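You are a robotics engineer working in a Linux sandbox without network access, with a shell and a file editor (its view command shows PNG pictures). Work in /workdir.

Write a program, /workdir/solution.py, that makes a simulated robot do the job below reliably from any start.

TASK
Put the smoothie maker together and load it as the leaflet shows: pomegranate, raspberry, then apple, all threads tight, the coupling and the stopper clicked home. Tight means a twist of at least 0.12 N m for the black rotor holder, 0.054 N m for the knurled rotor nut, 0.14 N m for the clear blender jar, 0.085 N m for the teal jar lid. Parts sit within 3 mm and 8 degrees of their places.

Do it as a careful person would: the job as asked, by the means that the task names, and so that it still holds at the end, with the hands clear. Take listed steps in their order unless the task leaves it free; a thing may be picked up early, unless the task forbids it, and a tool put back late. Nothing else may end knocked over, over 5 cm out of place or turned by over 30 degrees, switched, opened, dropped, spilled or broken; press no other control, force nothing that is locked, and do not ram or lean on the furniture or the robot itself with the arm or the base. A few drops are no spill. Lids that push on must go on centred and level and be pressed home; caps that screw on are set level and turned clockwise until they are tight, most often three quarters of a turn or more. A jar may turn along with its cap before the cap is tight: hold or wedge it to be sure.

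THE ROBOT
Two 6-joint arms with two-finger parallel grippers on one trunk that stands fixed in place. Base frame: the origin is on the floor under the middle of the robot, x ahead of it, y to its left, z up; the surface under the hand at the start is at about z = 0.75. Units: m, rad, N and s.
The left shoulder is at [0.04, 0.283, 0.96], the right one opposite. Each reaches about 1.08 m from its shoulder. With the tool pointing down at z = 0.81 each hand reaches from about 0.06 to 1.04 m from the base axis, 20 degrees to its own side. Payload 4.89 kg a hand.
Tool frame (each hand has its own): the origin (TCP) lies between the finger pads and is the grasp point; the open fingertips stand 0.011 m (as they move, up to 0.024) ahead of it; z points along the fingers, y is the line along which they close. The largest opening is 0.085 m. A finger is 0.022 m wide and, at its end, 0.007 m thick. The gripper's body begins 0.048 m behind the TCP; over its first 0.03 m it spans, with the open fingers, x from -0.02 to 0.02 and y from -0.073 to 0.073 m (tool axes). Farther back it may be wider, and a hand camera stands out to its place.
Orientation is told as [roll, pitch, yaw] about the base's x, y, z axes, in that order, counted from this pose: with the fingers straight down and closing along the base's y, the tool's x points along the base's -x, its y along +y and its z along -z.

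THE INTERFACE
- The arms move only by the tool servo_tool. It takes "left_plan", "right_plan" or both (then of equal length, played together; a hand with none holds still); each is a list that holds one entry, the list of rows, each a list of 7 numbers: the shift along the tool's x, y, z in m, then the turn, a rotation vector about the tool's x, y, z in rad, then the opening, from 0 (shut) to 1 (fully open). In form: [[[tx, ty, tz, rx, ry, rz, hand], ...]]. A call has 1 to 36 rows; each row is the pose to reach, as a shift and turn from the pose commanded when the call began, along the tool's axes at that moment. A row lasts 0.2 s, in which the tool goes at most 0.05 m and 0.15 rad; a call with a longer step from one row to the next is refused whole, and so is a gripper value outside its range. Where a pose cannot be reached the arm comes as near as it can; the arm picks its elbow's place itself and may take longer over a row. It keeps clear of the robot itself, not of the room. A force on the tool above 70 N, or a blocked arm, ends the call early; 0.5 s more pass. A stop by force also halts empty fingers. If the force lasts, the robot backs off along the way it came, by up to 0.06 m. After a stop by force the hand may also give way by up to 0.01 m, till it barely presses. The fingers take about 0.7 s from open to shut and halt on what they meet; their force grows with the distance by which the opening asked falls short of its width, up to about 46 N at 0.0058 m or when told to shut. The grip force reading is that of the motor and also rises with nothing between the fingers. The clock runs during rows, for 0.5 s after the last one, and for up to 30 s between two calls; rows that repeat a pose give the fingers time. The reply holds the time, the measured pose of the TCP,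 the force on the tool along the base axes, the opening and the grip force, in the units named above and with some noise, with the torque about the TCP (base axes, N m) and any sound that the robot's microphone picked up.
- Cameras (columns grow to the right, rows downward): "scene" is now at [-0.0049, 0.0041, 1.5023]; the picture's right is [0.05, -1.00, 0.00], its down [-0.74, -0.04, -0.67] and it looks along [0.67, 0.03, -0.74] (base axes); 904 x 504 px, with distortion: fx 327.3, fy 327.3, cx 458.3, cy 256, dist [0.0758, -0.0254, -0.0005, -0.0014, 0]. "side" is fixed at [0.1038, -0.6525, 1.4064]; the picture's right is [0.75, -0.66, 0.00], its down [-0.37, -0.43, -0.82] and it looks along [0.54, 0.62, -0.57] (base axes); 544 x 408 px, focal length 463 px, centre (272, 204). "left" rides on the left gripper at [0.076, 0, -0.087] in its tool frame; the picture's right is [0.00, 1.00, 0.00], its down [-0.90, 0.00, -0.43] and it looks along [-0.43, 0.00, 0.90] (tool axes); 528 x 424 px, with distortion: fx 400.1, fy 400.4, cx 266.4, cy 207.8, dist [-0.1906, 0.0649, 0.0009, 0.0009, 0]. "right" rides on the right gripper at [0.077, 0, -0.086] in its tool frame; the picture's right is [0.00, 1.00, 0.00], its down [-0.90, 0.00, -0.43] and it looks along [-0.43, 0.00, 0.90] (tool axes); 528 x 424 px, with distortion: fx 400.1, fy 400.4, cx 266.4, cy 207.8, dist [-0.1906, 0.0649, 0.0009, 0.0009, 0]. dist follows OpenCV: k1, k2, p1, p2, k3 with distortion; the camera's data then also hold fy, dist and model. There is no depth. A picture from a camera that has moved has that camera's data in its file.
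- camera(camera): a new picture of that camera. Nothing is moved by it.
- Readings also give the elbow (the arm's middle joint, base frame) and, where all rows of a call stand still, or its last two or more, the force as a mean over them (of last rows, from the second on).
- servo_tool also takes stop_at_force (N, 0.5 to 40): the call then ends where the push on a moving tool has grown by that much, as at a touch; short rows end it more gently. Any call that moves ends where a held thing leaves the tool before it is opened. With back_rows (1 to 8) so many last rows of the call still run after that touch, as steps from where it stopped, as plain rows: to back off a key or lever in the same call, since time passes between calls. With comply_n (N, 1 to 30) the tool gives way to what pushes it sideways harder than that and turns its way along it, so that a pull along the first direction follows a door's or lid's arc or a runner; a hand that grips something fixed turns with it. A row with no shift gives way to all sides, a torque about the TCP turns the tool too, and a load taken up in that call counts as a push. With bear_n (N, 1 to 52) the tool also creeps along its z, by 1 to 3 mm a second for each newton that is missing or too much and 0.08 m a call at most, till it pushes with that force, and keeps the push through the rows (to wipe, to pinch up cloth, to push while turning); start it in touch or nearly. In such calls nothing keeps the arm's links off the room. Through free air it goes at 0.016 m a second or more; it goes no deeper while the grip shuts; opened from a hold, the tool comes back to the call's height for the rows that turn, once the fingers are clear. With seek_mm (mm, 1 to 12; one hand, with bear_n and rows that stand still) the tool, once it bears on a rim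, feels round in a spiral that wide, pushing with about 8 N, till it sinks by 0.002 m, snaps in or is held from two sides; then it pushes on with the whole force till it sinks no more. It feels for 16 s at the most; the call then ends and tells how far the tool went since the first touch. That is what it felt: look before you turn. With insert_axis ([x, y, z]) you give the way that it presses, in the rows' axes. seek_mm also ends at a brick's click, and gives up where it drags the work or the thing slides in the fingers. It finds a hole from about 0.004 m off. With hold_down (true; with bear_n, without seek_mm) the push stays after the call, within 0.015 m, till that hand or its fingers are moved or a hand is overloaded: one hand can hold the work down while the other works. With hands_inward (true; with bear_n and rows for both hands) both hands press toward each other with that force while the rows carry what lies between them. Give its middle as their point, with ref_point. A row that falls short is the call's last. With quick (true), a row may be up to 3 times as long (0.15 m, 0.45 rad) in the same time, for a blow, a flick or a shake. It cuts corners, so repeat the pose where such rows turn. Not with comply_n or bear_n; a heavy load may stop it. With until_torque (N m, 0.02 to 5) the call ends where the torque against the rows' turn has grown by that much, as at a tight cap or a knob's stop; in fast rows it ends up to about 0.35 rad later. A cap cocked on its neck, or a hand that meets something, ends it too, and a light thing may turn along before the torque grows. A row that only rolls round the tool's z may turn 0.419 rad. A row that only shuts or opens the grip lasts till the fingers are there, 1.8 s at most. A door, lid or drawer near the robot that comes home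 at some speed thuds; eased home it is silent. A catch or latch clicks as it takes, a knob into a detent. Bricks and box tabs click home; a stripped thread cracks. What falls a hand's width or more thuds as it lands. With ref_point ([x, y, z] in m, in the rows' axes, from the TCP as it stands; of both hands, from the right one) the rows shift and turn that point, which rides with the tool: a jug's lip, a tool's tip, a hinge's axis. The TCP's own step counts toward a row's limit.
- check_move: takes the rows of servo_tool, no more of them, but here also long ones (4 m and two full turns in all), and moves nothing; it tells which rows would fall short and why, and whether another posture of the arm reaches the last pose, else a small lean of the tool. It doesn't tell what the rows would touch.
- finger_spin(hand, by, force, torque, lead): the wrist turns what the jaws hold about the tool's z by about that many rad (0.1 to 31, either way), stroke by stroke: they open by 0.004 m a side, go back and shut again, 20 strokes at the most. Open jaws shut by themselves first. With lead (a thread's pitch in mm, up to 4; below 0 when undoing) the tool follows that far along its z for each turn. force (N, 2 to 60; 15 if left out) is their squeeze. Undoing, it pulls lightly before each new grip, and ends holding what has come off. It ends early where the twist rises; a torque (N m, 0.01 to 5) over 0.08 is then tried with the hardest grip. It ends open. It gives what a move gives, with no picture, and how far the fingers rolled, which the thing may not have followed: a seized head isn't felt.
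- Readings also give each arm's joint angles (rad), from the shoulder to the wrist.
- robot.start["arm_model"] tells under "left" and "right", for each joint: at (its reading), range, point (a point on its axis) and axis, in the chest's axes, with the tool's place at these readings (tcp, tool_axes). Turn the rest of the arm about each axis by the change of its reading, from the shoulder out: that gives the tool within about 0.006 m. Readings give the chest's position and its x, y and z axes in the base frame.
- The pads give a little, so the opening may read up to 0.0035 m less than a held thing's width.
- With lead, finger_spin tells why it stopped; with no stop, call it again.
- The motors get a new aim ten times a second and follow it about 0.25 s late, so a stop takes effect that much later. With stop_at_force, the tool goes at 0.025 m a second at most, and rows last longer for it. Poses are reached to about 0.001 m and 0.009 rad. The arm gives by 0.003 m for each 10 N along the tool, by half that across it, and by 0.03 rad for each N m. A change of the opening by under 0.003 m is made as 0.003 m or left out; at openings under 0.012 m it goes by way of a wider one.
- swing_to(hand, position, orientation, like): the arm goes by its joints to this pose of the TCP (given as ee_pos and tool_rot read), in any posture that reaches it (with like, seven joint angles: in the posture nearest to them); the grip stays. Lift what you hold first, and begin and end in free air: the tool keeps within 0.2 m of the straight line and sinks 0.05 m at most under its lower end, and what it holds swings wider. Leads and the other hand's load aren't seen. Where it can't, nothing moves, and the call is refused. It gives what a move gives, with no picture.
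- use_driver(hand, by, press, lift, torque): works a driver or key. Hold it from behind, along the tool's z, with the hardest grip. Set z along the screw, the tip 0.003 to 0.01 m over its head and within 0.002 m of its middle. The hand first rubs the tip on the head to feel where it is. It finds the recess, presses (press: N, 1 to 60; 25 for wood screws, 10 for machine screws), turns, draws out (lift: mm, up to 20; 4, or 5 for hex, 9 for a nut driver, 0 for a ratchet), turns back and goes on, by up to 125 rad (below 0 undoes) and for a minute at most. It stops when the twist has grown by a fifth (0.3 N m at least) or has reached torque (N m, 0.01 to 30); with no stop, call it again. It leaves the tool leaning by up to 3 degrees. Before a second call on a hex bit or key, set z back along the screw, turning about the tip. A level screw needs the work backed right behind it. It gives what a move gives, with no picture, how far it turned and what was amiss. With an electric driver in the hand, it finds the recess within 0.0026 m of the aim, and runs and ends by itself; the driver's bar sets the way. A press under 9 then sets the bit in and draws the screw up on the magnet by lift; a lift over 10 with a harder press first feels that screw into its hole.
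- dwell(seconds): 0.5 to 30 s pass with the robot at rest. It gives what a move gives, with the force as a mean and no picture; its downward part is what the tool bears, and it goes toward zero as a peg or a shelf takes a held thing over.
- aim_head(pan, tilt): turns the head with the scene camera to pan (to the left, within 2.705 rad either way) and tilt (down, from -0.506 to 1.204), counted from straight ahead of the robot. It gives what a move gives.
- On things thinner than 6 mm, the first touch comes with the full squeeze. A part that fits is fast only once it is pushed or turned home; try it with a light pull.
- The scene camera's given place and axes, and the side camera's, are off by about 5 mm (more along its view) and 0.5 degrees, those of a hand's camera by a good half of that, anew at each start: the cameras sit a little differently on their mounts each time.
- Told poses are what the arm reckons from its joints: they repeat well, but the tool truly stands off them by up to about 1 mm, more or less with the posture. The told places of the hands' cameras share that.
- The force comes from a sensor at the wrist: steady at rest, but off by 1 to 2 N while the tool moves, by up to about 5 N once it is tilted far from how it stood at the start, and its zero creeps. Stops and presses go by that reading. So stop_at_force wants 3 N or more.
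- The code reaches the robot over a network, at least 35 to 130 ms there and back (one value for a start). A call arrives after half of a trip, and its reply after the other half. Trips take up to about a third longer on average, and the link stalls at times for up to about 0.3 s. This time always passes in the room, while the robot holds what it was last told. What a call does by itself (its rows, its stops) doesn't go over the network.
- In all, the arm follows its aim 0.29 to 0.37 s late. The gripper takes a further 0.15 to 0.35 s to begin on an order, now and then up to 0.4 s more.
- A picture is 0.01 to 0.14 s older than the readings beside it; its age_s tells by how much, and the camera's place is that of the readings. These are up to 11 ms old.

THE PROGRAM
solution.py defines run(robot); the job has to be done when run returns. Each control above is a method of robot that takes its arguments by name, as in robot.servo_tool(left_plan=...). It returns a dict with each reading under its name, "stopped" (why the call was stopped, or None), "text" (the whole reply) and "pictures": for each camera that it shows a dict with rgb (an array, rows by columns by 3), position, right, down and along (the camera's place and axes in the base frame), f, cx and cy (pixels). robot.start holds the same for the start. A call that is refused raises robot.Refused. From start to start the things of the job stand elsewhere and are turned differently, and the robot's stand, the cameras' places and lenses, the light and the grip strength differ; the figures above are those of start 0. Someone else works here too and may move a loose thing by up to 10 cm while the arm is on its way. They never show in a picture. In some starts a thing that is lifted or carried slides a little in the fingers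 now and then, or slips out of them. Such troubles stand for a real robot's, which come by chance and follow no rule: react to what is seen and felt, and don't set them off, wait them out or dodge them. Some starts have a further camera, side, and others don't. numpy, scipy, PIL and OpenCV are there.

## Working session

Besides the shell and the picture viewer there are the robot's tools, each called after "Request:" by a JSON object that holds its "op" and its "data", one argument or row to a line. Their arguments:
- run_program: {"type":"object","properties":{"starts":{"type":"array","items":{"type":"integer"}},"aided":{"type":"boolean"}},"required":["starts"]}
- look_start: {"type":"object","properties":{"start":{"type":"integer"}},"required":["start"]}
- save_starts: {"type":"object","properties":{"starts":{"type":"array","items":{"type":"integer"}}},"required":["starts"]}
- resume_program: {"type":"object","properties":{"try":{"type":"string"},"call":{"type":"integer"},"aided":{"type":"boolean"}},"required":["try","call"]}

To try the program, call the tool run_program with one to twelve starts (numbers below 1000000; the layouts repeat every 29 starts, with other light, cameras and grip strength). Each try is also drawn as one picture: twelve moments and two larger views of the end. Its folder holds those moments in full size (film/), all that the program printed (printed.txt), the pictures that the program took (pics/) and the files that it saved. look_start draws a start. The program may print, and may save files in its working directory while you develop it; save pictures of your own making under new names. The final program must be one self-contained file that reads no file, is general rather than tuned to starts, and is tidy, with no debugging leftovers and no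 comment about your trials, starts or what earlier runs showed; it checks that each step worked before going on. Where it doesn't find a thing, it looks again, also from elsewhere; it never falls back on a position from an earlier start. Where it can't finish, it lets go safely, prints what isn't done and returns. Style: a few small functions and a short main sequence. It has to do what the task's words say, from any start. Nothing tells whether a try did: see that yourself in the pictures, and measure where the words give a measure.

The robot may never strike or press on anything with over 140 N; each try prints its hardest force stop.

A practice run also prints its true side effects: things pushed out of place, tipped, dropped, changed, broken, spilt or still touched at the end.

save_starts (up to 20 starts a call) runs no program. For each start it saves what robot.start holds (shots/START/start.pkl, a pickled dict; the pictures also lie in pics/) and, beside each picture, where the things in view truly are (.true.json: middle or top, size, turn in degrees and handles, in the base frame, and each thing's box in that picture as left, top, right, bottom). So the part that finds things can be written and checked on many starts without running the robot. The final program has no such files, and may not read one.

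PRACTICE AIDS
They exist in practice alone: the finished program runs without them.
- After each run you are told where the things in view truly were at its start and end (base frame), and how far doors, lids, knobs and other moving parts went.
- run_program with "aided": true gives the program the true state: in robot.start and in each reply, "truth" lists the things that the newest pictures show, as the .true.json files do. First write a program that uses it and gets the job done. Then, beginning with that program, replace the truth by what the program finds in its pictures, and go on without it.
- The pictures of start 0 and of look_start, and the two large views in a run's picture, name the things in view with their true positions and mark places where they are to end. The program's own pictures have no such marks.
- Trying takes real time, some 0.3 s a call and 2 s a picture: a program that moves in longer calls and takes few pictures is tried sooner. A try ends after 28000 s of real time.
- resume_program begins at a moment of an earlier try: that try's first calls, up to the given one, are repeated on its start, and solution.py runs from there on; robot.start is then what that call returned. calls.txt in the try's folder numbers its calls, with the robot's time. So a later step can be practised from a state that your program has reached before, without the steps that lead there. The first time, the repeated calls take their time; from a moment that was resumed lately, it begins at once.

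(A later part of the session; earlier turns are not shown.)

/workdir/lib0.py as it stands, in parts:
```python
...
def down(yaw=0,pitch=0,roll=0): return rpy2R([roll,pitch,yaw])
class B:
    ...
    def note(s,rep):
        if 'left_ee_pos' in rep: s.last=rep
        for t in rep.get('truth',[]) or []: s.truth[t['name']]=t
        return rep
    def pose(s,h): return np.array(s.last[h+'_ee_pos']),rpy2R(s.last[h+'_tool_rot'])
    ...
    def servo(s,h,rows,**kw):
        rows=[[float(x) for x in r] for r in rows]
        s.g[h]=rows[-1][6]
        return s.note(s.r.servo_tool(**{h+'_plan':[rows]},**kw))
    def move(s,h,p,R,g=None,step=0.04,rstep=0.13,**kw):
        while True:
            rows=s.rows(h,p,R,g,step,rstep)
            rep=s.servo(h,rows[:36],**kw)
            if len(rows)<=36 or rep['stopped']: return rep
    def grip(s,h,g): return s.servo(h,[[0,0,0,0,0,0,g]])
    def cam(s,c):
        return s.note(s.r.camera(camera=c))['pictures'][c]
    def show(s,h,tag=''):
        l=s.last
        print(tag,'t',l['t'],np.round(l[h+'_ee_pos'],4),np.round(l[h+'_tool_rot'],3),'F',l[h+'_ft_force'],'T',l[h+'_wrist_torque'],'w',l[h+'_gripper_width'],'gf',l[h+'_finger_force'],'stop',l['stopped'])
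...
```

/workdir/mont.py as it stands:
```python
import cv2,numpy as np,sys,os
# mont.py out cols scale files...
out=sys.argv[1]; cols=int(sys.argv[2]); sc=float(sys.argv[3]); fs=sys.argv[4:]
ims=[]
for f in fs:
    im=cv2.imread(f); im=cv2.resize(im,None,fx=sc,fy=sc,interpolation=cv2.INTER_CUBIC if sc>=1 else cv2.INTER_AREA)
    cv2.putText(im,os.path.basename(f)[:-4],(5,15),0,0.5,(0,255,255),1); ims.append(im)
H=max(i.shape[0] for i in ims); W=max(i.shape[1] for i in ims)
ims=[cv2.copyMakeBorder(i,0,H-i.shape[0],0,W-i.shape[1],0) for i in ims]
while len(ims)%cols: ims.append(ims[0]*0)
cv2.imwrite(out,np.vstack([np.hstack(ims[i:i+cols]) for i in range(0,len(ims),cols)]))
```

Request:
{"op": "run_program", "data": {
  "starts": [0]
}}

```text
start 0: the program ran to its end; ended at 79 s after 61 calls; force stops 0; side effects: none; picture: runs/005_start0/film.png
truly, at the start (base frame, m): white motor base middle [0.796, -0.031, 0.788], turned -14.0 degrees; pink sealing ring middle [0.774, 0.115, 0.768], turned -65.0 degrees; steel rotor middle [0.856, 0.154, 0.771], turned -65.0 degrees; frozen pomegranate puck middle [0.573, -0.286, 0.763], turned -83.0 degrees; frozen raspberry puck middle [0.577, -0.194, 0.763], turned 115.0 degrees; frozen apple puck middle [0.758, -0.325, 0.763], turned -37.0 degrees; orange drive coupling middle [0.603, 0.046, 0.757], turned 169.0 degrees; black rotor holder middle [0.567, -0.056, 0.777], turned -66.0 degrees; knurled rotor nut middle [0.7, -0.033, 0.756], turned 110.0 degrees; clear blender jar middle [0.545, 0.149, 0.779], turned -173.0 degrees; teal jar lid middle [0.661, 0.112, 0.76], turned 171.0 degrees; white stopper middle [0.65, 0.036, 0.759], turned -17.0 degrees; long white plate middle [0.75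, -0.23, 0.753], turned -90.0 degrees; red bottle cap middle [0.63, -0.395, 0.758], turned -90.0 degrees; pink bottle cap middle [0.695, -0.395, 0.758], turned -90.0 degrees; pomegranate shot bottle middle [0.77, -0.395, 0.79], turned -90.0 degrees
truly, at the end (base frame, m): white motor base middle [0.796, -0.031, 0.788], turned -14.0 degrees; pink sealing ring middle [0.774, 0.115, 0.768], turned -65.0 degrees; steel rotor middle [0.856, 0.154, 0.771], turned -65.0 degrees; frozen pomegranate puck middle [0.573, -0.286, 0.763], turned -83.0 degrees; frozen raspberry puck middle [0.577, -0.194, 0.763], turned 115.0 degrees; frozen apple puck middle [0.758, -0.325, 0.763], turned -37.0 degrees; orange drive coupling middle [0.603, 0.046, 0.757], turned 169.0 degrees; black rotor holder middle [0.567, -0.056, 0.777], turned -66.0 degrees; knurled rotor nut middle [0.7, -0.033, 0.756], turned 110.0 degrees; clear blender jar middle [0.545, 0.149, 0.779], turned -173.0 degrees; teal jar lid middle [0.661, 0.112, 0.76], turned 171.0 degrees; white stopper middle [0.65, 0.036, 0.759], turned -17.0 degrees; long white plate middle [0.75, -0.23, 0.753], turned -90.0 degrees; red bottle cap middle [0.63, -0.395, 0.758], turned -90.0 degrees; pink bottle cap middle [0.695, -0.395, 0.758], turned -90.0 degrees; pink bottle cap middle [0.63, -0.465, 0.758], turned -90.0 degrees
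s line, as far along as the tool got
rest t 51.4 [ 0.4499 -0.2002  0.7741] [0.    0.004 0.   ] F [0.1, -0.5, 0.2] T [0.08, 0.04, -0.03] w 0.0204 gf 0.0 stop None
free 0.0 t 56.2 [ 0.4503 -0.1997  0.7825] [0.    0.003 0.   ] F [0.0, -0.3, -0.2] T [0.07, 0.0, -0.04] w 0.0 gf 34.3 stop None
touch t 58.1 [ 0.4504 -0.1996  0.7741] [0.    0.003 0.   ] F [0.8, 0.0, 0.9] T [0.02, 0.1, -0.01] w 0.0 gf 33.4 stop stopped in row 7 (right hand): the force on the tool changed by as much as was asked; the commanded pose now lies on the row's line, as far along as the tool got
rest t 59.2 [ 0.4504 -0.1996  0.7741] [0.    0.003 0.   ] F [0.5, 0.2, 0.3] T [-0.03, 0.09, 0.0] w 0.0 gf 33.6 stop None
t: 60.2
left_ee_pos: [0.4992, 0.3996, 1.0998]
left_tool_rot: [0.0, -0.002, 0.002]
left_ft_force: [1.0, 0.0, 0.2]
left_wrist_torque: [0.01, 0.14, -0.01]
left_gripper_width: 0.0852
left_finger_force: 0.1
left_joint angles: [-0.264, -0.169, 0.0, 1.836, 1.667, 1.571, -0.262]
left_elbow: [-0.007, 0.395, 1.3789]
right_ee_pos: [0.4496, -0.1996, 0.7821]
right_tool_rot: [0.0, -0.005, 0.0]
right_ft_force: [0.2, -0.2, 0.0]
right_wrist_torque: [0.02, 0.04, -0.04]
right_gripper_width: 0.0
right_finger_force: 33.8
right_joint angles: [0.211, 0.316, 0.0, 2.309, 2.628, 1.571, 0.211]
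right_elbow: [0.187, -0.3861, 1.3638]
right joints allow a turn about the tool's z of: [2.793, -3.142]
chest position: [-0.0001, 0.0, 0.9599]
chest axes: [[1.0, 0.0, 0.0001], [0.0, 1.0, 0.0], [-0.0001, 0.0, 1.0]]
head pan, tilt: [0.051, 0.838]
t: 64.5
left_ee_pos: [0.4999, 0.0883, 1.0513]
left_tool_rot: [-0.005, -1.122, -1.562]
left_ft_force: [3.9, 0.8, -1.0]
left_wrist_torque: [-0.24, 0.31, -0.55]
left_gripper_width: 0.0852
left_finger_force: 0.0
left_joint angles: [-0.047, 0.021, 0.0, 2.143, 2.073, 0.45, -1.669]
left_elbow: [0.0692, 0.413, 1.385]
right_ee_pos: [0.5003, -0.1499, 0.9499]
right_tool_rot: [-0.002, 0.003, 0.0]
right_ft_force: [0.7, -0.2, -0.3]
right_wrist_torque: [0.05, 0.13, -0.03]
right_gripper_width: 0.0852
right_finger_force: 0.0
right_joint angles: [0.288, 0.133, 0.0, 1.941, 2.07, 1.571, 0.288]
right_elbow: [0.112, -0.3969, 1.3811]
chest position: [0.0, 0.0, 0.9599]
chest axes: [[1.0, 0.0, 0.0], [0.0, 1.0, 0.0], [0.0, 0.0, 1.0]]
head pan, tilt: [0.051, 0.838]
 t 79.3 [0.5    0.0887 1.0513] [-0.007 -1.122 -1.56 ] F [3.9, 0.7, -1.2] T [-0.26, 0.32, -0.55] w 0.0852 gf 0.0 stop None
 t 79.3 [ 0.5001 -0.1506  0.9499] [ 0.    -0.002  1.571] F [0.2, 0.1, 0.0] T [-0.01, 0.06, -0.01] w 0.0 gf 33.3 stop None
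```

```bash
cd /workdir/runs/005_start0; grep -E '^(free|touch|rest)' printed.txt | cut -c1-140; python3 ../../mont.py ../../v/a.png 3 1 my_g0.png my_g0.085_.png my_g0.06_.png my_g0.03_.png my_g0_.png film/$(ls film | tail -1); ls film
```

```text
free 0.085 t 7.3 [ 0.4496 -0.1999  0.7823] [0. 0. 0.] F [0.4, 0.0, 0.3] T [0.03, 0.09, -0.02] w 0.0852 gf 0.0 stop None
touch t 10.6 [ 0.4501 -0.1997  0.7609] [0. 0. 0.] F [0.4, 0.1, 0.8] T [-0.03, 0.03, 0.0] w 0.0852 gf 0.7 stop stopped in row 13 (right hand)
rest t 11.7 [ 0.4501 -0.1997  0.7609] [0. 0. 0.] F [0.1, 0.2, 0.3] T [-0.02, 0.01, -0.02] w 0.0852 gf 0.1 stop None
free 0.07 t 16.3 [ 0.45   -0.2001  0.7819] [ 0.    -0.002  0.   ] F [0.6, 0.1, -0.6] T [-0.03, 0.11, -0.05] w 0.0703 gf 0.1 stop None
touch t 19.0 [ 0.4501 -0.2001  0.7662] [0. 0. 0.] F [0.8, -0.2, 0.5] T [0.06, 0.12, -0.01] w 0.0703 gf 0.8 stop stopped in row 11 (right han
rest t 20.1 [ 0.4502 -0.2001  0.7663] [0.    0.007 0.   ] F [0.5, 0.1, 0.6] T [0.01, 0.09, -0.03] w 0.0703 gf 0.0 stop None
free 0.059 t 24.8 [ 0.4501 -0.2     0.7818] [ 0.    -0.002  0.   ] F [0.1, 0.0, -0.4] T [0.0, 0.04, -0.03] w 0.0593 gf 0.0 stop None
touch t 27.2 [ 0.45   -0.2002  0.769 ] [0. 0. 0.] F [0.4, 0.6, 0.6] T [-0.07, 0.06, -0.02] w 0.0593 gf 0.0 stop stopped in row 9 (right hand
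rest t 28.3 [ 0.45   -0.2002  0.769 ] [ 0.    -0.002  0.   ] F [0.2, 0.5, 0.5] T [-0.08, 0.06, -0.02] w 0.0593 gf 0.4 stop None
free 0.046 t 32.9 [ 0.4498 -0.1994  0.7821] [0.    0.007 0.   ] F [0.7, 0.0, 0.0] T [-0.01, 0.11, -0.04] w 0.0463 gf 0.0 stop None
touch t 35.1 [ 0.4498 -0.1997  0.7717] [0.    0.002 0.   ] F [0.1, 0.3, 0.5] T [-0.03, -0.01, -0.01] w 0.0463 gf 0.0 stop stopped in row 8 (
rest t 36.1 [ 0.4498 -0.1997  0.7717] [0.    0.002 0.   ] F [0.2, 0.2, 0.5] T [-0.02, 0.05, -0.01] w 0.0463 gf 0.1 stop None
free 0.03 t 40.8 [ 0.4508 -0.2001  0.782 ] [0.    0.002 0.   ] F [0.3, 0.0, -0.2] T [0.02, 0.06, -0.01] w 0.0305 gf 0.1 stop None
touch t 42.7 [ 0.4498 -0.2004  0.7736] [ 0.    -0.003  0.   ] F [0.1, 0.3, 0.7] T [-0.03, -0.01, -0.01] w 0.0305 gf 0.0 stop stopped in row 
rest t 43.8 [ 0.4498 -0.2004  0.7736] [ 0.    -0.003  0.   ] F [0.4, 0.4, 0.6] T [-0.04, 0.09, -0.01] w 0.0305 gf 0.0 stop None
free 0.02 t 48.4 [ 0.4497 -0.2003  0.7819] [0.    0.006 0.   ] F [0.4, 0.0, 0.3] T [0.0, 0.08, -0.02] w 0.0204 gf 0.0 stop None
touch t 50.3 [ 0.4498 -0.2002  0.7741] [0.    0.006 0.   ] F [0.4, -0.2, 1.0] T [0.04, 0.07, -0.03] w 0.0204 gf 0.0 stop stopped in row 7 (r
rest t 51.4 [ 0.4499 -0.2002  0.7741] [0.    0.004 0.   ] F [0.1, -0.5, 0.2] T [0.08, 0.04, -0.03] w 0.0204 gf 0.0 stop None
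free 0.0 t 56.2 [ 0.4503 -0.1997  0.7825] [0.    0.003 0.   ] F [0.0, -0.3, -0.2] T [0.07, 0.0, -0.04] w 0.0 gf 34.3 stop None
touch t 58.1 [ 0.4504 -0.1996  0.7741] [0.    0.003 0.   ] F [0.8, 0.0, 0.9] T [0.02, 0.1, -0.01] w 0.0 gf 33.4 stop stopped in row 7 (right
rest t 59.2 [ 0.4504 -0.1996  0.7741] [0.    0.003 0.   ] F [0.5, 0.2, 0.3] T [-0.03, 0.09, 0.0] w 0.0 gf 33.6 stop None
00_0s.png
01_5s.png
02_16s.png
03_23s.png
04_28s.png
05_35s.png
06_46s.png
07_52s.png
08_58s.png
09_64s.png
10_75s.png
11_79s.png
```

View /workdir/v/a.png

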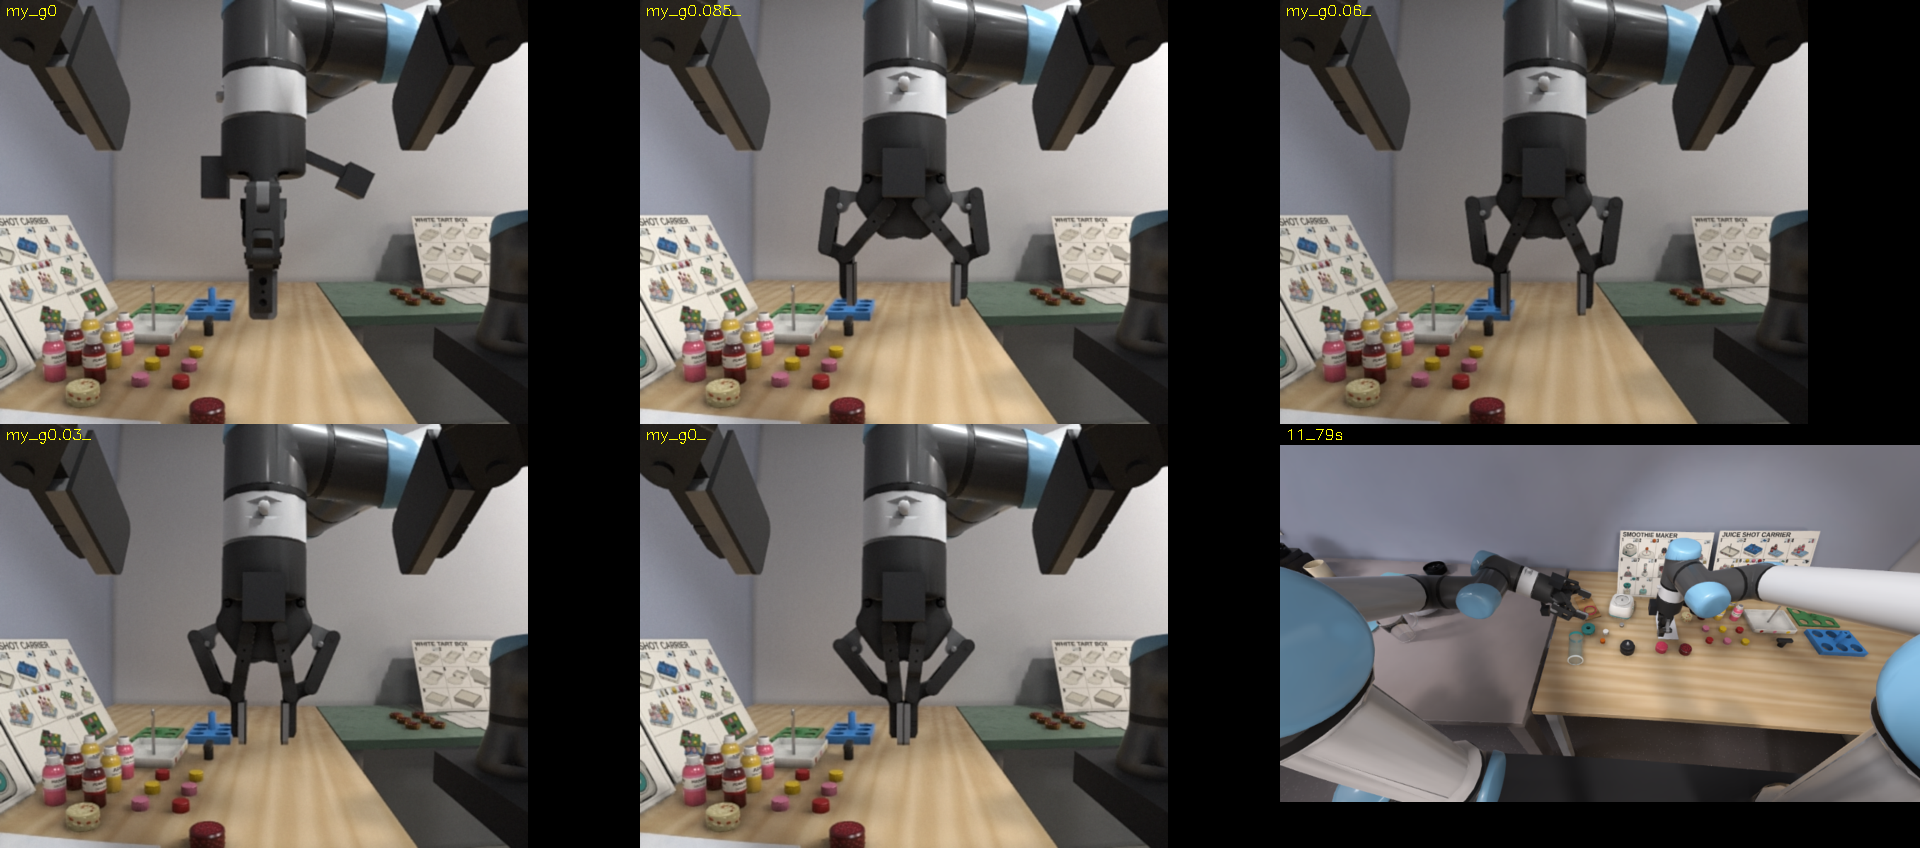

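```bash
cd /workdir; cat >> lib0.py <<'E'
    def snap(s,h,name):
        cv2.imwrite(f'my_{name}.png',s.cam(h)['rgb'][::-1,::-1,::-1])
    def rest(s,h,tag='rest'):
        s.note(s.r.dwell(seconds=0.5)); s.show(h,tag)
    def extra(s):
        k=[l for l in s.last['text'].split('\n') if not l.startswith(('left','right','chest','head','t:'))]
        if k: print('   >>',k)
    def tr(s,*names):
        for t in s.truth.values():
            if any(n in t['name'] for n in names): print('   T',t['name'],t['centre'],t['yaw'],t['tilt'],t['foot_top_z'])
    def at(s,n): return np.array([t['centre'] for k,t in s.truth.items() if n in k][0])
    def go(s,h,p,R,g=None):
        s.move(h,p,R,g); s.move(h,p,R,g)
    def pick(s,h,xy,tipz,w,R,g=0,wide=0.02):
        z=tipz+tip(w); s.go(h,[*xy,z+0.06],R,g=min(1,(w+wide)/0.085)); s.go(h,[*xy,z],R); s.grip(h,g); s.show(h,'gripped')
def tip(w): return np.interp(w,[0,0.02,0.03,0.046,0.059,0.07,0.085],[0.0241,0.0241,0.0236,0.0217,0.019,0.0162,0.0109])
E
cat > body.py <<'E'
def run(robot):
    b=B(robot); h='right'; R=down()
    b.move('left',[0.5,0.4,1.1],down())
    bx=b.at('motor')[:2]; c=b.at('coupling')
    b.move(h,[*c[:2],0.95],R)
    b.pick(h,c[:2],0.755,0.02,R); b.snap(h,'c0')
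    b.move(h,[*c[:2],0.9],R); b.go(h,[*bx,0.87],R); b.snap(h,'c1'); b.tr('coupling','motor'); b.rest(h)
    b.move(h,[*bx,0.83],R,step=0.002,stop_at_force=4); b.show(h,'touch'); b.extra(); b.snap(h,'c2'); b.tr('coupling')
    b.servo(h,[[0,0,0,0,0,0,0]]*3,bear_n=10,seek_mm=4); b.show(h,'seek'); b.extra()
    for n in (15,25,35,45):
        b.servo(h,[[0,0,0,0,0,0,0]]*6,bear_n=n); b.show(h,f'bear{n}'); b.extra()
    b.snap(h,'c3'); b.tr('coupling')
    b.grip(h,0.028/0.085); b.move(h,[*bx,0.92],R); b.snap(h,'c4'); b.tr('coupling','motor')
    c=b.at('holder')
    b.move(h,[*c[:2],0.95],R)
    b.pick(h,c[:2],0.764,0.058,R); b.snap(h,'h0')
    b.move(h,[*c[:2],0.9],R); b.go(h,[*bx,0.89],R); b.snap(h,'h1'); b.tr('holder','motor'); b.rest(h)
    b.move(h,[*bx,0.83],R,step=0.002,stop_at_force=4); b.show(h,'touch'); b.extra(); b.snap(h,'h2'); b.tr('holder')
    b.servo(h,[[0,0,0,0,0,0,0]]*3,bear_n=10,seek_mm=4); b.show(h,'seek'); b.extra();  b.snap(h,'h3'); b.tr('holder')
    for k in range(3):
        b.servo(h,[[0,0,0,0,0,0.1*i,0] for i in range(1,8)],bear_n=6,until_torque=0.1); b.show(h,'turn'); b.extra(); b.rest(h)
        if b.last['stopped']: break
    b.snap(h,'h4'); b.tr('holder','motor')
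E
cat lib0.py body.py > solution.py
```

```text
(no output)
```

Request:
{"op": "run_program", "data": {
  "starts": [0],
  "aided": true
}}

```text
start 0: the program ran to its end; ended at 74 s after 47 calls; force stops 0; side effects: mb hub is still touched; picture: runs/006_start0/film.png
truly, at the start (base frame, m): white motor base middle [0.796, -0.031, 0.788], turned -14.0 degrees; pink sealing ring middle [0.774, 0.115, 0.768], turned -65.0 degrees; steel rotor middle [0.856, 0.154, 0.771], turned -65.0 degrees; frozen pomegranate puck middle [0.573, -0.286, 0.763], turned -83.0 degrees; frozen raspberry puck middle [0.577, -0.194, 0.763], turned 115.0 degrees; frozen apple puck middle [0.758, -0.325, 0.763], turned -37.0 degrees; orange drive coupling middle [0.603, 0.046, 0.757], turned 169.0 degrees; black rotor holder middle [0.567, -0.056, 0.777], turned -66.0 degrees; knurled rotor nut middle [0.7, -0.033, 0.756], turned 110.0 degrees; clear blender jar middle [0.545, 0.149, 0.779], turned -173.0 degrees; teal jar lid middle [0.661, 0.112, 0.76], turned 171.0 degrees; white stopper middle [0.65, 0.036, 0.759], turned -17.0 degrees; long white plate middle [0.75, -0.23, 0.753], turned -90.0 degrees; red bottle cap middle [0.63, -0.395, 0.758], turned -90.0 degrees; pink bottle cap middle [0.695, -0.395, 0.758], turned -90.0 degrees; pomegranate shot bottle middle [0.77, -0.395, 0.79], turned -90.0 degrees
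truly, at the end (base frame, m): white motor base middle [0.796, -0.032, 0.788], turned -14.0 degrees; pink sealing ring middle [0.774, 0.115, 0.768], turned -65.0 degrees; steel rotor middle [0.856, 0.154, 0.771], turned -65.0 degrees; frozen pomegranate puck middle [0.573, -0.286, 0.763], turned -83.0 degrees; frozen raspberry puck middle [0.577, -0.194, 0.763], turned 115.0 degrees; frozen apple puck middle [0.758, -0.325, 0.763], turned -37.0 degrees; orange drive coupling middle [0.796, -0.032, 0.823], turned 167.0 degrees; black rotor holder middle [0.796, -0.032, 0.845], turned 174.0 degrees; knurled rotor nut middle [0.7, -0.033, 0.756], turned 110.0 degrees; clear blender jar middle [0.545, 0.149, 0.779], turned -173.0 degrees; teal jar lid middle [0.661, 0.112, 0.76], turned 171.0 degrees; white stopper middle [0.65, 0.036, 0.759], turned -17.0 degrees; small drying board middle [0.813, 0.134, 0.76], turned -65.0 degrees; long white plate middle [0.75, -0.23, 0.753], turned -90.0 degrees; smoothie maker leaflet middle [0.995, -0.22, 0.883], turned -91.0 degrees; pomegranate shot bottle middle [0.77, -0.395, 0.79], turned -90.0 degrees
 0.788] -14.0 0 [0.75, 0.826]
   T orange drive coupling [0.796, -0.031, 0.823] 167.0 0 [0.816, 0.83]
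gripped t 47.9 [ 0.5673 -0.0558  0.7832] [-0.002 -0.002  0.   ] F [0.5, 0.2, 0.3] T [-0.03, 0.11, -0.03] w 0.0588 gf 45.3 stop None
   T white motor base [0.796, -0.031, 0.788] -14.0 0 [0.75, 0.826]
   T black rotor holder [0.797, -0.032, 0.884] -66.0 0 [0.856, 0.911]
rest t 53.4 [ 0.7968 -0.0314  0.8899] [-0.004 -0.003  0.   ] F [-0.1, -0.2, -0.6] T [0.04, 0.01, -0.02] w 0.0588 gf 45.7 stop None
touch t 58.2 [ 0.796  -0.0314  0.8525] [-0.004 -0.003  0.   ] F [-0.1, -0.1, 0.3] T [0.04, 0.09, -0.02] w 0.0588 gf 45.0 stop stopped in row 21 (right hand): the force on the tool changed by as much as was asked; the commanded pose now lies on the row's line, as far along as the tool got
   >> ["stopped in row 21 (right hand): the force on the tool changed by as much as was asked; the commanded pose now lies on the row's line, as far along as the tool got"]
   T black rotor holder [0.796, -0.032, 0.847] -66.0 0 [0.819, 0.874]
seek t 63.0 [ 0.7958 -0.0313  0.8525] [-0.003 -0.011  0.   ] F [1.8, 2.0, 1.6] T [-0.06, 0.15, -0.05] w 0.0588 gf 44.5 stop stopped in row 3 (right hand): it sank and bears again, or is held from two sides; the commanded pose is now the measured one
   >> ['the right tool went since the first touch: [-0.0001, 0.0, 0.0]', 'stopped in row 3 (right hand): it sank and bears again, or is held from two sides; the commanded pose is now the measured one']
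   T black rotor holder [0.796, -0.032, 0.847] -66.0 0 [0.819, 0.874]
turn t 65.7 [ 0.7956 -0.0313  0.8517] [-0.003 -0.014 -0.7  ] F [1.5, 1.1, 5.8] T [-0.42, 0.67, 0.02] w 0.0588 gf 45.4 stop None
rest t 66.7 [ 0.7956 -0.0313  0.8517] [-0.003 -0.014 -0.702] F [-0.1, 0.7, 6.6] T [-0.37, 0.52, 0.0] w 0.0588 gf 45.4 stop None
turn t 68.9 [ 0.7959 -0.0314  0.8513] [ 0.    -0.003 -1.398] F [3.2, 1.0, 3.9] T [-0.15, 0.72, -0.02] w 0.0588 gf 44.5 stop None
rest t 70.0 [ 0.7959 -0.0314  0.8513] [ 0.000e+00 -1.000e-03 -1.398e+00] F [2.7, 0.9, 3.9] T [-0.12, 0.68, -0.01] w 0.0588 gf 45.7 stop None
turn t 72.3 [ 0.7957 -0.0315  0.8502] [ 2.000e-03  5.000e-03 -2.102e+00] F [1.5, -0.9, 4.0] T [0.31, 0.38, 0.01] w 0.0588 gf 44.8 stop None
rest t 73.4 [ 0.7957 -0.0315  0.8502] [ 2.000e-03  5.000e-03 -2.105e+00] F [0.2, -0.2, 4.8] T [0.33, 0.47, -0.03] w 0.0588 gf 44.8 stop None
   T white motor base [0.796, -0.032, 0.788] -14.0 0 [0.75, 0.826]
   T black rotor holder [0.796, -0.032, 0.845] 174.0 0 [0.817, 0.872]
```

```bash
cd /workdir/runs/006_start0; head -32 printed.txt | cut -c1-200; python3 ../../mont.py ../../v/a.png 3 0.8 my_c{0,1,2,4}.png my_h{1,4}.png; cat calls.txt | tail -3
```

```text
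gripped t 11.0 [0.6035 0.046  0.7785] [ 0.005 -0.003  0.   ] F [-0.1, -0.1, 0.7] T [0.01, 0.02, -0.02] w 0.0173 gf 46.2 stop None
   T white motor base [0.796, -0.031, 0.788] -14.0 0 [0.75, 0.826]
   T orange drive coupling [0.796, -0.031, 0.849] 168.0 0 [0.842, 0.856]
rest t 16.8 [ 0.7968 -0.0305  0.871 ] [-0.002 -0.002  0.   ] F [-0.2, 0.0, -0.2] T [-0.01, 0.0, -0.01] w 0.0173 gf 46.0 stop None
touch t 19.8 [ 0.7964 -0.0309  0.8525] [-0.002 -0.002  0.   ] F [1.0, 0.0, -0.1] T [0.0, 0.07, -0.02] w 0.0204 gf 45.5 stop stopped in row 12 (right hand): the force on the tool changed by as much as 
   >> ["stopped in row 12 (right hand): the force on the tool changed by as much as was asked; the commanded pose now lies on the row's line, as far along as the tool got"]
   T orange drive coupling [0.796, -0.031, 0.831] 168.0 1 [0.824, 0.838]
seek t 27.1 [ 0.797  -0.0305  0.8498] [-0.008  0.009  0.   ] F [-0.8, -0.3, 0.5] T [0.0, 0.01, -0.02] w 0.0204 gf 45.9 stop stopped in row 3 (right hand): it sank and bears again, or is held from two 
   >> ['the right tool went since the first touch: [0.0005, 0.0003, -0.0015]', 'stopped in row 3 (right hand): it sank and bears again, or is held from two sides; the commanded pose is now the measure
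bear15 t 29.1 [ 0.7971 -0.0306  0.8495] [-0.008  0.007  0.   ] F [-3.7, -1.7, 14.7] T [-0.05, 0.09, 0.0] w 0.0204 gf 46.0 stop None
bear25 t 31.1 [ 0.797  -0.0306  0.8446] [-0.005  0.005  0.   ] F [-5.2, -2.8, 24.6] T [-0.01, 0.19, 0.01] w 0.0204 gf 46.0 stop None
   >> ['heard: snap']
bear35 t 33.0 [ 0.797  -0.0306  0.8444] [-0.007  0.002  0.002] F [-8.6, -4.2, 35.2] T [-0.06, 0.23, 0.02] w 0.0204 gf 46.2 stop None
bear45 t 35.0 [ 0.7976 -0.0308  0.8402] [ 0.    -0.002  0.004] F [-4.9, -8.4, 40.3] T [0.14, 0.35, 0.08] w 0.0204 gf 45.9 stop None
   T orange drive coupling [0.796, -0.031, 0.823] 167.0 0 [0.816, 0.83]
   T white motor base [0.796, -0.031, 0.788] -14.0 0 [0.75, 0.826]
   T orange drive coupling [0.796, -0.031, 0.823] 167.0 0 [0.816, 0.83]
gripped t 47.9 [ 0.5673 -0.0558  0.7832] [-0.002 -0.002  0.   ] F [0.5, 0.2, 0.3] T [-0.03, 0.11, -0.03] w 0.0588 gf 45.3 stop None
   T white motor base [0.796, -0.031, 0.788] -14.0 0 [0.75, 0.826]
   T black rotor holder [0.797, -0.032, 0.884] -66.0 0 [0.856, 0.911]
rest t 53.4 [ 0.7968 -0.0314  0.8899] [-0.004 -0.003  0.   ] F [-0.1, -0.2, -0.6] T [0.04, 0.01, -0.02] w 0.0588 gf 45.7 stop None
touch t 58.2 [ 0.796  -0.0314  0.8525] [-0.004 -0.003  0.   ] F [-0.1, -0.1, 0.3] T [0.04, 0.09, -0.02] w 0.0588 gf 45.0 stop stopped in row 21 (right hand): the force on the tool changed by as much a
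   >> ["stopped in row 21 (right hand): the force on the tool changed by as much as was asked; the commanded pose now lies on the row's line, as far along as the tool got"]
   T black rotor holder [0.796, -0.032, 0.847] -66.0 0 [0.819, 0.874]
seek t 63.0 [ 0.7958 -0.0313  0.8525] [-0.003 -0.011  0.   ] F [1.8, 2.0, 1.6] T [-0.06, 0.15, -0.05] w 0.0588 gf 44.5 stop stopped in row 3 (right hand): it sank and bears again, or is held from two 
   >> ['the right tool went since the first touch: [-0.0001, 0.0, 0.0]', 'stopped in row 3 (right hand): it sank and bears again, or is held from two sides; the commanded pose is now the measured one'
   T black rotor holder [0.796, -0.032, 0.847] -66.0 0 [0.819, 0.874]
turn t 65.7 [ 0.7956 -0.0313  0.8517] [-0.003 -0.014 -0.7  ] F [1.5, 1.1, 5.8] T [-0.42, 0.67, 0.02] w 0.0588 gf 45.4 stop None
rest t 66.7 [ 0.7956 -0.0313  0.8517] [-0.003 -0.014 -0.702] F [-0.1, 0.7, 6.6] T [-0.37, 0.52, 0.0] w 0.0588 gf 45.4 stop None
turn t 68.9 [ 0.7959 -0.0314  0.8513] [ 0.    -0.003 -1.398] F [3.2, 1.0, 3.9] T [-0.15, 0.72, -0.02] w 0.0588 gf 44.5 stop None
rest t 70.0 [ 0.7959 -0.0314  0.8513] [ 0.000e+00 -1.000e-03 -1.398e+00] F [2.7, 0.9, 3.9] T [-0.12, 0.68, -0.01] w 0.0588 gf 45.7 stop None
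turn t 72.3 [ 0.7957 -0.0315  0.8502] [ 2.000e-03  5.000e-03 -2.102e+00] F [1.5, -0.9, 4.0] T [0.31, 0.38, 0.01] w 0.0588 gf 44.8 stop None
45 72.3 s servo_tool
46 73.4 s dwell
47 73.5 s camera
```

View /workdir/v/a.png

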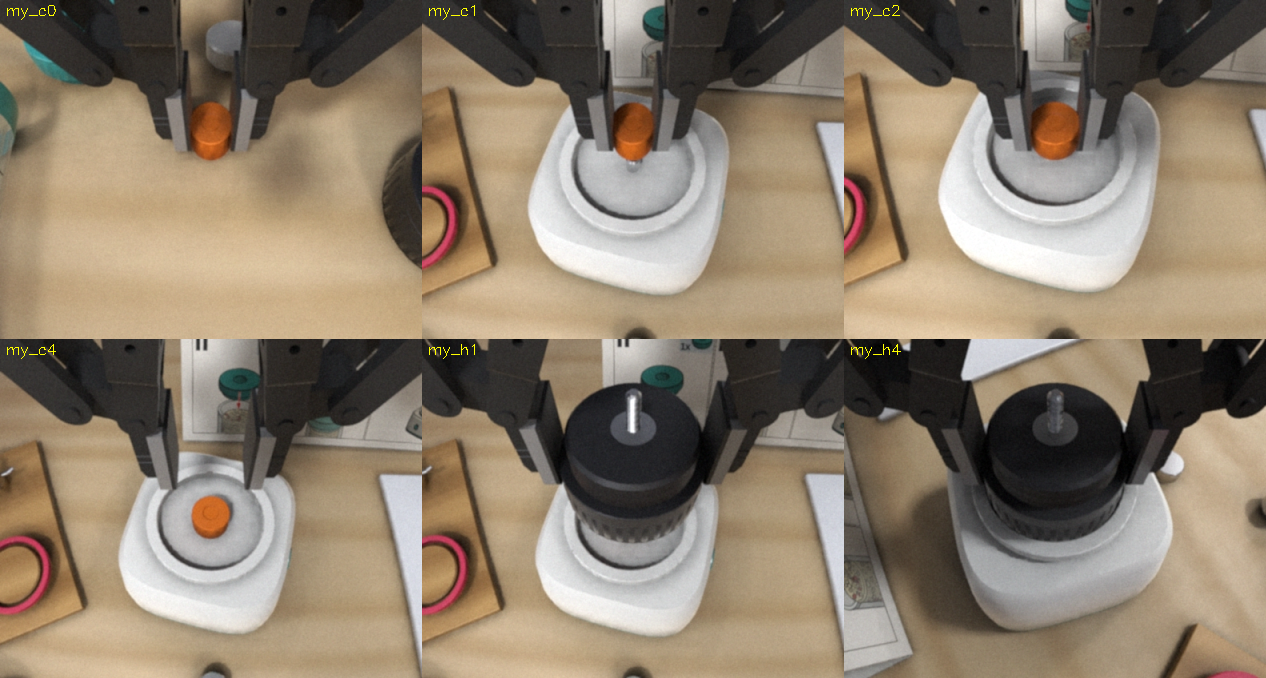

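```bash
cd /workdir; cat >> lib0.py <<'E'
def curve(b,h,name,n,d=0.15,lead=0.004,lim=0.6,g=0):
    for k in range(n):
        b.servo(h,[[0,0,lead*d/6.283,0,0,d,g]]+[[0,0,lead*d/6.283,0,0,d,g]]*3); l=b.last
        print(k,'z',l[h+'_ee_pos'][2],'yaw',l[h+'_tool_rot'][2],'F',l[h+'_ft_force'],'T',l[h+'_wrist_torque'],l[h+'_gripper_width'],end=' '); b.extra(); print()
        if k%5==4: b.cam(h); b.tr(name,'motor')
        if abs(l[h+'_wrist_torque'][2])>lim or l["%s joints allow a turn about the tool's z of"%h][0]<0.3: break
E
cat > body.py <<'E'
def run(robot):
    b=B(robot); h='right'; R=down()
    b.note(robot.dwell(seconds=0.5)); b.g[h]=0
    p,_=b.pose(h); b.grip(h,0.8); b.go(h,p,down(2.0)); b.grip(h,0); b.rest(h); b.cam(h); b.tr('holder','motor')
    curve(b,h,'holder',30,lim=1.5)
    b.cam(h); b.tr('holder','motor')
E
cat lib0.py body.py > solution.py
```

```text
(no output)
```

Request:
{"op": "resume_program", "data": {
  "try": "006_start0",
  "call": 47,
  "aided": true
}}

```text
start 0: the program ran to its end; ended at 84 s after 9 calls; force stops 0; side effects: mb hub is still touched; picture: runs/007_start0/film.png
truly, at the start (base frame, m): white motor base middle [0.796, -0.031, 0.788], turned -14.0 degrees; pink sealing ring middle [0.774, 0.115, 0.768], turned -65.0 degrees; steel rotor middle [0.856, 0.154, 0.771], turned -65.0 degrees; frozen pomegranate puck middle [0.573, -0.286, 0.763], turned -83.0 degrees; frozen raspberry puck middle [0.577, -0.194, 0.763], turned 115.0 degrees; frozen apple puck middle [0.758, -0.325, 0.763], turned -37.0 degrees; orange drive coupling middle [0.603, 0.046, 0.757], turned 169.0 degrees; black rotor holder middle [0.567, -0.056, 0.777], turned -66.0 degrees; knurled rotor nut middle [0.7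, -0.033, 0.756], turned 110.0 degrees; clear blender jar middle [0.545, 0.149, 0.779], turned -173.0 degrees; teal jar lid middle [0.661, 0.112, 0.76], turned 171.0 degrees; white stopper middle [0.65, 0.036, 0.759], turned -17.0 degrees; long white plate middle [0.75, -0.23, 0.753], turned -90.0 degrees; red bottle cap middle [0.63, -0.395, 0.758], turned -90.0 degrees; pink bottle cap middle [0.695, -0.395, 0.758], turned -90.0 degrees; pomegranate shot bottle middle [0.77, -0.395, 0.79], turned -90.0 degrees
truly, at the end (base frame, m): white motor base middle [0.796, -0.032, 0.788], turned -14.0 degrees; pink sealing ring middle [0.774, 0.115, 0.768], turned -65.0 degrees; steel rotor middle [0.856, 0.154, 0.771], turned -65.0 degrees; frozen pomegranate puck middle [0.573, -0.286, 0.763], turned -83.0 degrees; frozen raspberry puck middle [0.577, -0.194, 0.763], turned 115.0 degrees; frozen apple puck middle [0.758, -0.325, 0.763], turned -37.0 degrees; orange drive coupling middle [0.796, -0.032, 0.823], turned 167.0 degrees; black rotor holder middle [0.796, -0.032, 0.845], turned 173.0 degrees; knurled rotor nut middle [0.7, -0.033, 0.756], turned 110.0 degrees; clear blender jar middle [0.545, 0.149, 0.779], turned -173.0 degrees; teal jar lid middle [0.661, 0.112, 0.76], turned 171.0 degrees; white stopper middle [0.65, 0.036, 0.759], turned -17.0 degrees; small drying board middle [0.813, 0.134, 0.76], turned -65.0 degrees; long white plate middle [0.75, -0.23, 0.753], turned -90.0 degrees; smoothie maker leaflet middle [0.995, -0.22, 0.883], turned -91.0 degrees; pomegranate shot bottle middle [0.77, -0.395, 0.79], turned -90.0 degrees
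rest t 82.4 [ 0.7952 -0.0317  0.8483] [-2.000e-03  7.000e-03 -2.739e+00] F [-3.3, 1.2, 2.1] T [0.24, 0.07, -0.02] w 0.0588 gf 45.2 stop None
   T white motor base [0.796, -0.032, 0.788] -14.0 0 [0.75, 0.826]
   T black rotor holder [0.796, -0.032, 0.845] 173.0 0 [0.817, 0.872]
0 z 0.8483 yaw -2.738 F [-2.1, 4.2, 2.4] T [0.01, 0.23, -0.04] 0.0588 
   T white motor base [0.796, -0.032, 0.788] -14.0 0 [0.75, 0.826]
   T black rotor holder [0.796, -0.032, 0.845] 173.0 0 [0.817, 0.872]
```

```bash
cd /workdir; cat >> lib0.py <<'E'
def roll(b,h,a):
    n=max(1,int(np.ceil(abs(a)/0.4))); b.servo(h,[[0,0,0,0,0,a*k/n,b.g[h]] for k in range(1,n+1)])
E
cat > body.py <<'E'
def run(robot):
    b=B(robot); h='right'; R=down()
    b.note(robot.dwell(seconds=0.5)); b.g[h]=0
    p,_=b.pose(h); b.grip(h,0.8); roll(b,h,-4.2); b.go(h,p,down(2.1)); b.grip(h,0); b.rest(h); b.cam(h); b.tr('holder','motor')
    curve(b,h,'holder',30,lim=1.5)
    b.cam(h); b.tr('holder','motor')
E
cat lib0.py body.py > solution.py
```

```text
(no output)
```

Request:
{"op": "resume_program", "data": {
  "try": "006_start0",
  "call": 47,
  "aided": true
}}

```text
start 0: the program ran to its end; ended at 134 s after 45 calls; force stops 0; side effects: mb hub is still touched; picture: runs/008_start0/film.png
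truly, at the start (base frame, m): white motor base middle [0.796, -0.031, 0.788], turned -14.0 degrees; pink sealing ring middle [0.774, 0.115, 0.768], turned -65.0 degrees; steel rotor middle [0.856, 0.154, 0.771], turned -65.0 degrees; frozen pomegranate puck middle [0.573, -0.286, 0.763], turned -83.0 degrees; frozen raspberry puck middle [0.577, -0.194, 0.763], turned 115.0 degrees; frozen apple puck middle [0.758, -0.325, 0.763], turned -37.0 degrees; orange drive coupling middle [0.603, 0.046, 0.757], turned 169.0 degrees; black rotor holder middle [0.567, -0.056, 0.777], turned -66.0 degrees; knurled rotor nut middle [0.7, -0.033, 0.756], turned 110.0 degrees; clear blender jar middle [0.545, 0.149, 0.779], turned -173.0 degrees; teal jar lid middle [0.661, 0.112, 0.76], turned 171.0 degrees; white stopper middle [0.65, 0.036, 0.759], turned -17.0 degrees; long white plate middle [0.75, -0.23, 0.753], turned -90.0 degrees; red bottle cap middle [0.63, -0.395, 0.758], turned -90.0 degrees; pink bottle cap middle [0.695, -0.395, 0.758], turned -90.0 degrees; pomegranate shot bottle middle [0.77, -0.395, 0.79], turned -90.0 degrees
truly, at the end (base frame, m): white motor base middle [0.796, -0.032, 0.788], turned 156.0 degrees; pink sealing ring middle [0.774, 0.115, 0.768], turned -65.0 degrees; steel rotor middle [0.856, 0.154, 0.771], turned -65.0 degrees; frozen pomegranate puck middle [0.573, -0.286, 0.763], turned -83.0 degrees; frozen raspberry puck middle [0.577, -0.194, 0.763], turned 115.0 degrees; frozen apple puck middle [0.758, -0.325, 0.763], turned -37.0 degrees; black rotor holder middle [0.796, -0.032, 0.844], turned -75.0 degrees; knurled rotor nut middle [0.7, -0.033, 0.756], turned 110.0 degrees; clear blender jar middle [0.545, 0.149, 0.779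], turned -173.0 degrees; teal jar lid middle [0.661, 0.112, 0.76], turned 171.0 degrees; white stopper middle [0.65, 0.036, 0.759], turned -17.0 degrees; small drying board middle [0.813, 0.134, 0.76], turned -65.0 degrees; long white plate middle [0.75, -0.23, 0.753], turned -90.0 degrees; smoothie maker leaflet middle [0.995, -0.22, 0.883], turned -91.0 degrees; pomegranate shot bottle middle [0.77, -0.395, 0.79], turned -90.0 degrees; raspberry shot bottle middle [0.84, -0.395, 0.79], turned -90.0 degrees
 1.057 F [-0.4, -1.7, -0.1] T [0.28, 0.41, 0.33] 0.0583 
7 z 0.8487 yaw 0.906 F [1.6, 2.5, 0.1] T [-0.02, 0.06, 0.25] 0.0588 
8 z 0.848 yaw 0.758 F [0.4, -0.1, 0.0] T [0.01, 0.13, 0.18] 0.0588 
9 z 0.8476 yaw 0.6 F [0.7, -0.4, -5.2] T [0.05, 0.12, 0.08] 0.0588 
   T white motor base [0.796, -0.033, 0.788] -38.0 0 [0.75, 0.826]
   T black rotor holder [0.796, -0.033, 0.844] 91.0 0 [0.816, 0.871]
10 z 0.8475 yaw 0.45 F [0.7, -0.2, -6.3] T [0.0, 0.14, 0.01] 0.0588 
11 z 0.8475 yaw 0.302 F [0.8, 0.4, -6.1] T [-0.01, 0.11, -0.01] 0.0588 
12 z 0.8475 yaw 0.152 F [0.4, 0.2, -6.3] T [-0.02, 0.14, 0.02] 0.0588 
13 z 0.8475 yaw 0.002 F [0.5, 0.3, -6.0] T [0.03, 0.12, 0.0] 0.0588 
14 z 0.8475 yaw -0.152 F [0.3, -0.1, -6.3] T [0.01, 0.12, -0.01] 0.0588 
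   T white motor base [0.796, -0.033, 0.788] -80.0 0 [0.75, 0.826]
   T black rotor holder [0.796, -0.033, 0.844] 49.0 0 [0.816, 0.871]
15 z 0.8476 yaw -0.3 F [-0.5, -0.6, -5.9] T [0.09, 0.11, 0.0] 0.0588 
16 z 0.8473 yaw -0.445 F [0.9, 0.5, -4.2] T [0.05, 0.03, 0.08] 0.0588 
17 z 0.8473 yaw -0.597 F [1.0, -0.9, -6.4] T [0.03, 0.13, 0.0] 0.0588 
18 z 0.8473 yaw -0.752 F [0.0, 0.2, -6.3] T [0.1, 0.1, 0.0] 0.0588 
19 z 0.8472 yaw -0.9 F [0.4, 0.5, -6.3] T [-0.02, 0.12, 0.01] 0.0588 
   T white motor base [0.796, -0.032, 0.788] -122.0 0 [0.75, 0.826]
   T black rotor holder [0.796, -0.032, 0.844] 7.0 0 [0.816, 0.871]
20 z 0.8471 yaw -1.051 F [0.1, 0.2, -6.6] T [0.03, 0.06, 0.0] 0.0588 
21 z 0.847 yaw -1.196 F [0.8, -0.9, -4.2] T [0.03, 0.15, 0.05] 0.0588 
22 z 0.8472 yaw -1.347 F [1.2, 0.4, -3.8] T [-0.04, 0.02, 0.05] 0.0588 
23 z 0.8471 yaw -1.501 F [0.3, 1.0, -6.5] T [-0.02, 0.13, -0.01] 0.0588 
24 z 0.847 yaw -1.646 F [0.7, -0.2, -6.2] T [-0.01, 0.16, 0.01] 0.0588 
   T white motor base [0.796, -0.032, 0.788] -163.0 0 [0.75, 0.826]
   T black rotor holder [0.796, -0.032, 0.844] -34.0 0 [0.816, 0.871]
25 z 0.8469 yaw -1.793 F [1.9, -0.9, -3.7] T [-0.01, 0.1, 0.06] 0.0588 
26 z 0.8466 yaw -1.946 F [0.6, 0.7, -4.0] T [0.02, 0.2, 0.06] 0.0588 
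27 z 0.8466 yaw -2.098 F [1.0, -0.1, -6.1] T [0.01, 0.19, 0.0] 0.0588 
28 z 0.8465 yaw -2.244 F [0.4, 0.3, -6.7] T [0.01, 0.09, 0.0] 0.0588 
29 z 0.8463 yaw -2.393 F [1.0, -0.2, -3.7] T [-0.01, 0.09, 0.11] 0.0588 
   T white motor base [0.796, -0.032, 0.788] 156.0 0 [0.75, 0.826]
   T black rotor holder [0.796, -0.032, 0.844] -75.0 0 [0.816, 0.871]
   T white motor base [0.796, -0.032, 0.788] 156.0 0 [0.75, 0.826]
   T black rotor holder [0.796, -0.032, 0.844] -75.0 0 [0.816, 0.871]
```

```bash
cd /workdir; head -14 runs/008_start0/printed.txt; head -12 runs/008_start0/calls.txt; grep -n camera runs/008_start0/calls.txt | head -20
```

```text
rest t 84.5 [ 0.7959 -0.0316  0.8505] [0.005 0.003 2.101] F [0.5, -0.4, 0.4] T [0.09, 0.05, -0.01] w 0.0583 gf 44.8 stop None
   T white motor base [0.796, -0.032, 0.788] -14.0 0 [0.75, 0.826]
   T black rotor holder [0.796, -0.032, 0.845] 174.0 0 [0.817, 0.872]
0 z 0.8503 yaw 1.951 F [0.3, -0.2, 0.0] T [0.03, 0.06, -0.01] 0.0583 
1 z 0.8502 yaw 1.799 F [0.3, -0.1, -0.4] T [0.0, 0.07, 0.0] 0.0583 
2 z 0.85 yaw 1.649 F [0.3, 0.0, 0.2] T [0.0, 0.09, 0.0] 0.0583 
3 z 0.8499 yaw 1.503 F [1.7, -0.4, 0.9] T [0.08, 0.45, 0.02] 0.0583 
4 z 0.8497 yaw 1.352 F [1.4, -0.2, -0.2] T [0.23, 0.39, 0.09] 0.0583 
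   T white motor base [0.796, -0.032, 0.788] -14.0 0 [0.75, 0.826]
   T black rotor holder [0.796, -0.032, 0.844] 131.0 0 [0.816, 0.872]
5 z 0.8495 yaw 1.206 F [1.9, 0.2, 0.1] T [0.09, 0.34, 0.17] 0.0583 
6 z 0.8494 yaw 1.057 F [-0.4, -1.7, -0.1] T [0.28, 0.41, 0.33] 0.0583 
7 z 0.8487 yaw 0.906 F [1.6, 2.5, 0.1] T [-0.02, 0.06, 0.25] 0.0588 
8 z 0.848 yaw 0.758 F [0.4, -0.1, 0.0] T [0.01, 0.13, 0.18] 0.0588 
1 2.0 s servo_tool
2 4.3 s servo_tool
3 6.4 s servo_tool
4 7.3 s servo_tool
5 8.5 s servo_tool
6 9.5 s servo_tool
7 11.0 s servo_tool
8 11.1 s camera
9 12.7 s servo_tool
10 14.6 s servo_tool
11 15.6 s servo_tool
12 15.7 s camera
8:8 11.1 s camera
12:12 15.7 s camera
15:15 19.9 s camera
21:21 35.1 s camera
24:24 38.5 s camera
31:31 48.0 s camera
35:35 52.3 s camera
38:38 58.3 s camera
40:40 63.1 s camera
47:47 73.5 s camera
55:55 84.5 s camera
61:61 92.4 s camera
67:67 102.2 s camera
73:73 110.0 s camera
79:79 117.9 s camera
85:85 125.8 s camera
91:91 133.7 s camera
92:92 133.8 s camera
```

```bash
cd /workdir; cat > body.py <<'E'
def run(robot):
    b=B(robot); h='right'; R=down()
    b.note(robot.dwell(seconds=0.5)); b.g[h]=0
    p,_=b.pose(h); b.grip(h,0.85); b.move(h,p+[0,0,0.1],down(1.2)); b.move(h,[0.6,-0.35,1.05],R)
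    bx=np.array([0.796,-0.0317]); h='left'
    b.move(h,[0.774,0.115,0.9],R,g=0.9); b.cam(h); c=b.at('sealing')
    b.go(h,[*c[:2],0.764+tip(0.058)],R); b.snap(h,'r0')
    for w in (0.062,0.058,0.055,0.052):
        b.grip(h,w/0.085); b.rest(h,f'w{w}'); b.snap(h,f'r{w}_'); b.tr('sealing')
    b.grip(h,0.065/0.085); b.grip(h,0.056/0.085); b.rest(h)
    b.move(h,[*c[:2],0.92],R); b.go(h,[*bx,0.89],R); b.snap(h,'r1'); b.tr('sealing','holder'); b.rest(h)
    b.move(h,[*bx,0.84],R,step=0.002,stop_at_force=3); b.show(h,'touch'); b.extra(); b.snap(h,'r2'); b.tr('sealing')
E
cat lib0.py body.py > solution.py
```

```text
(no output)
```

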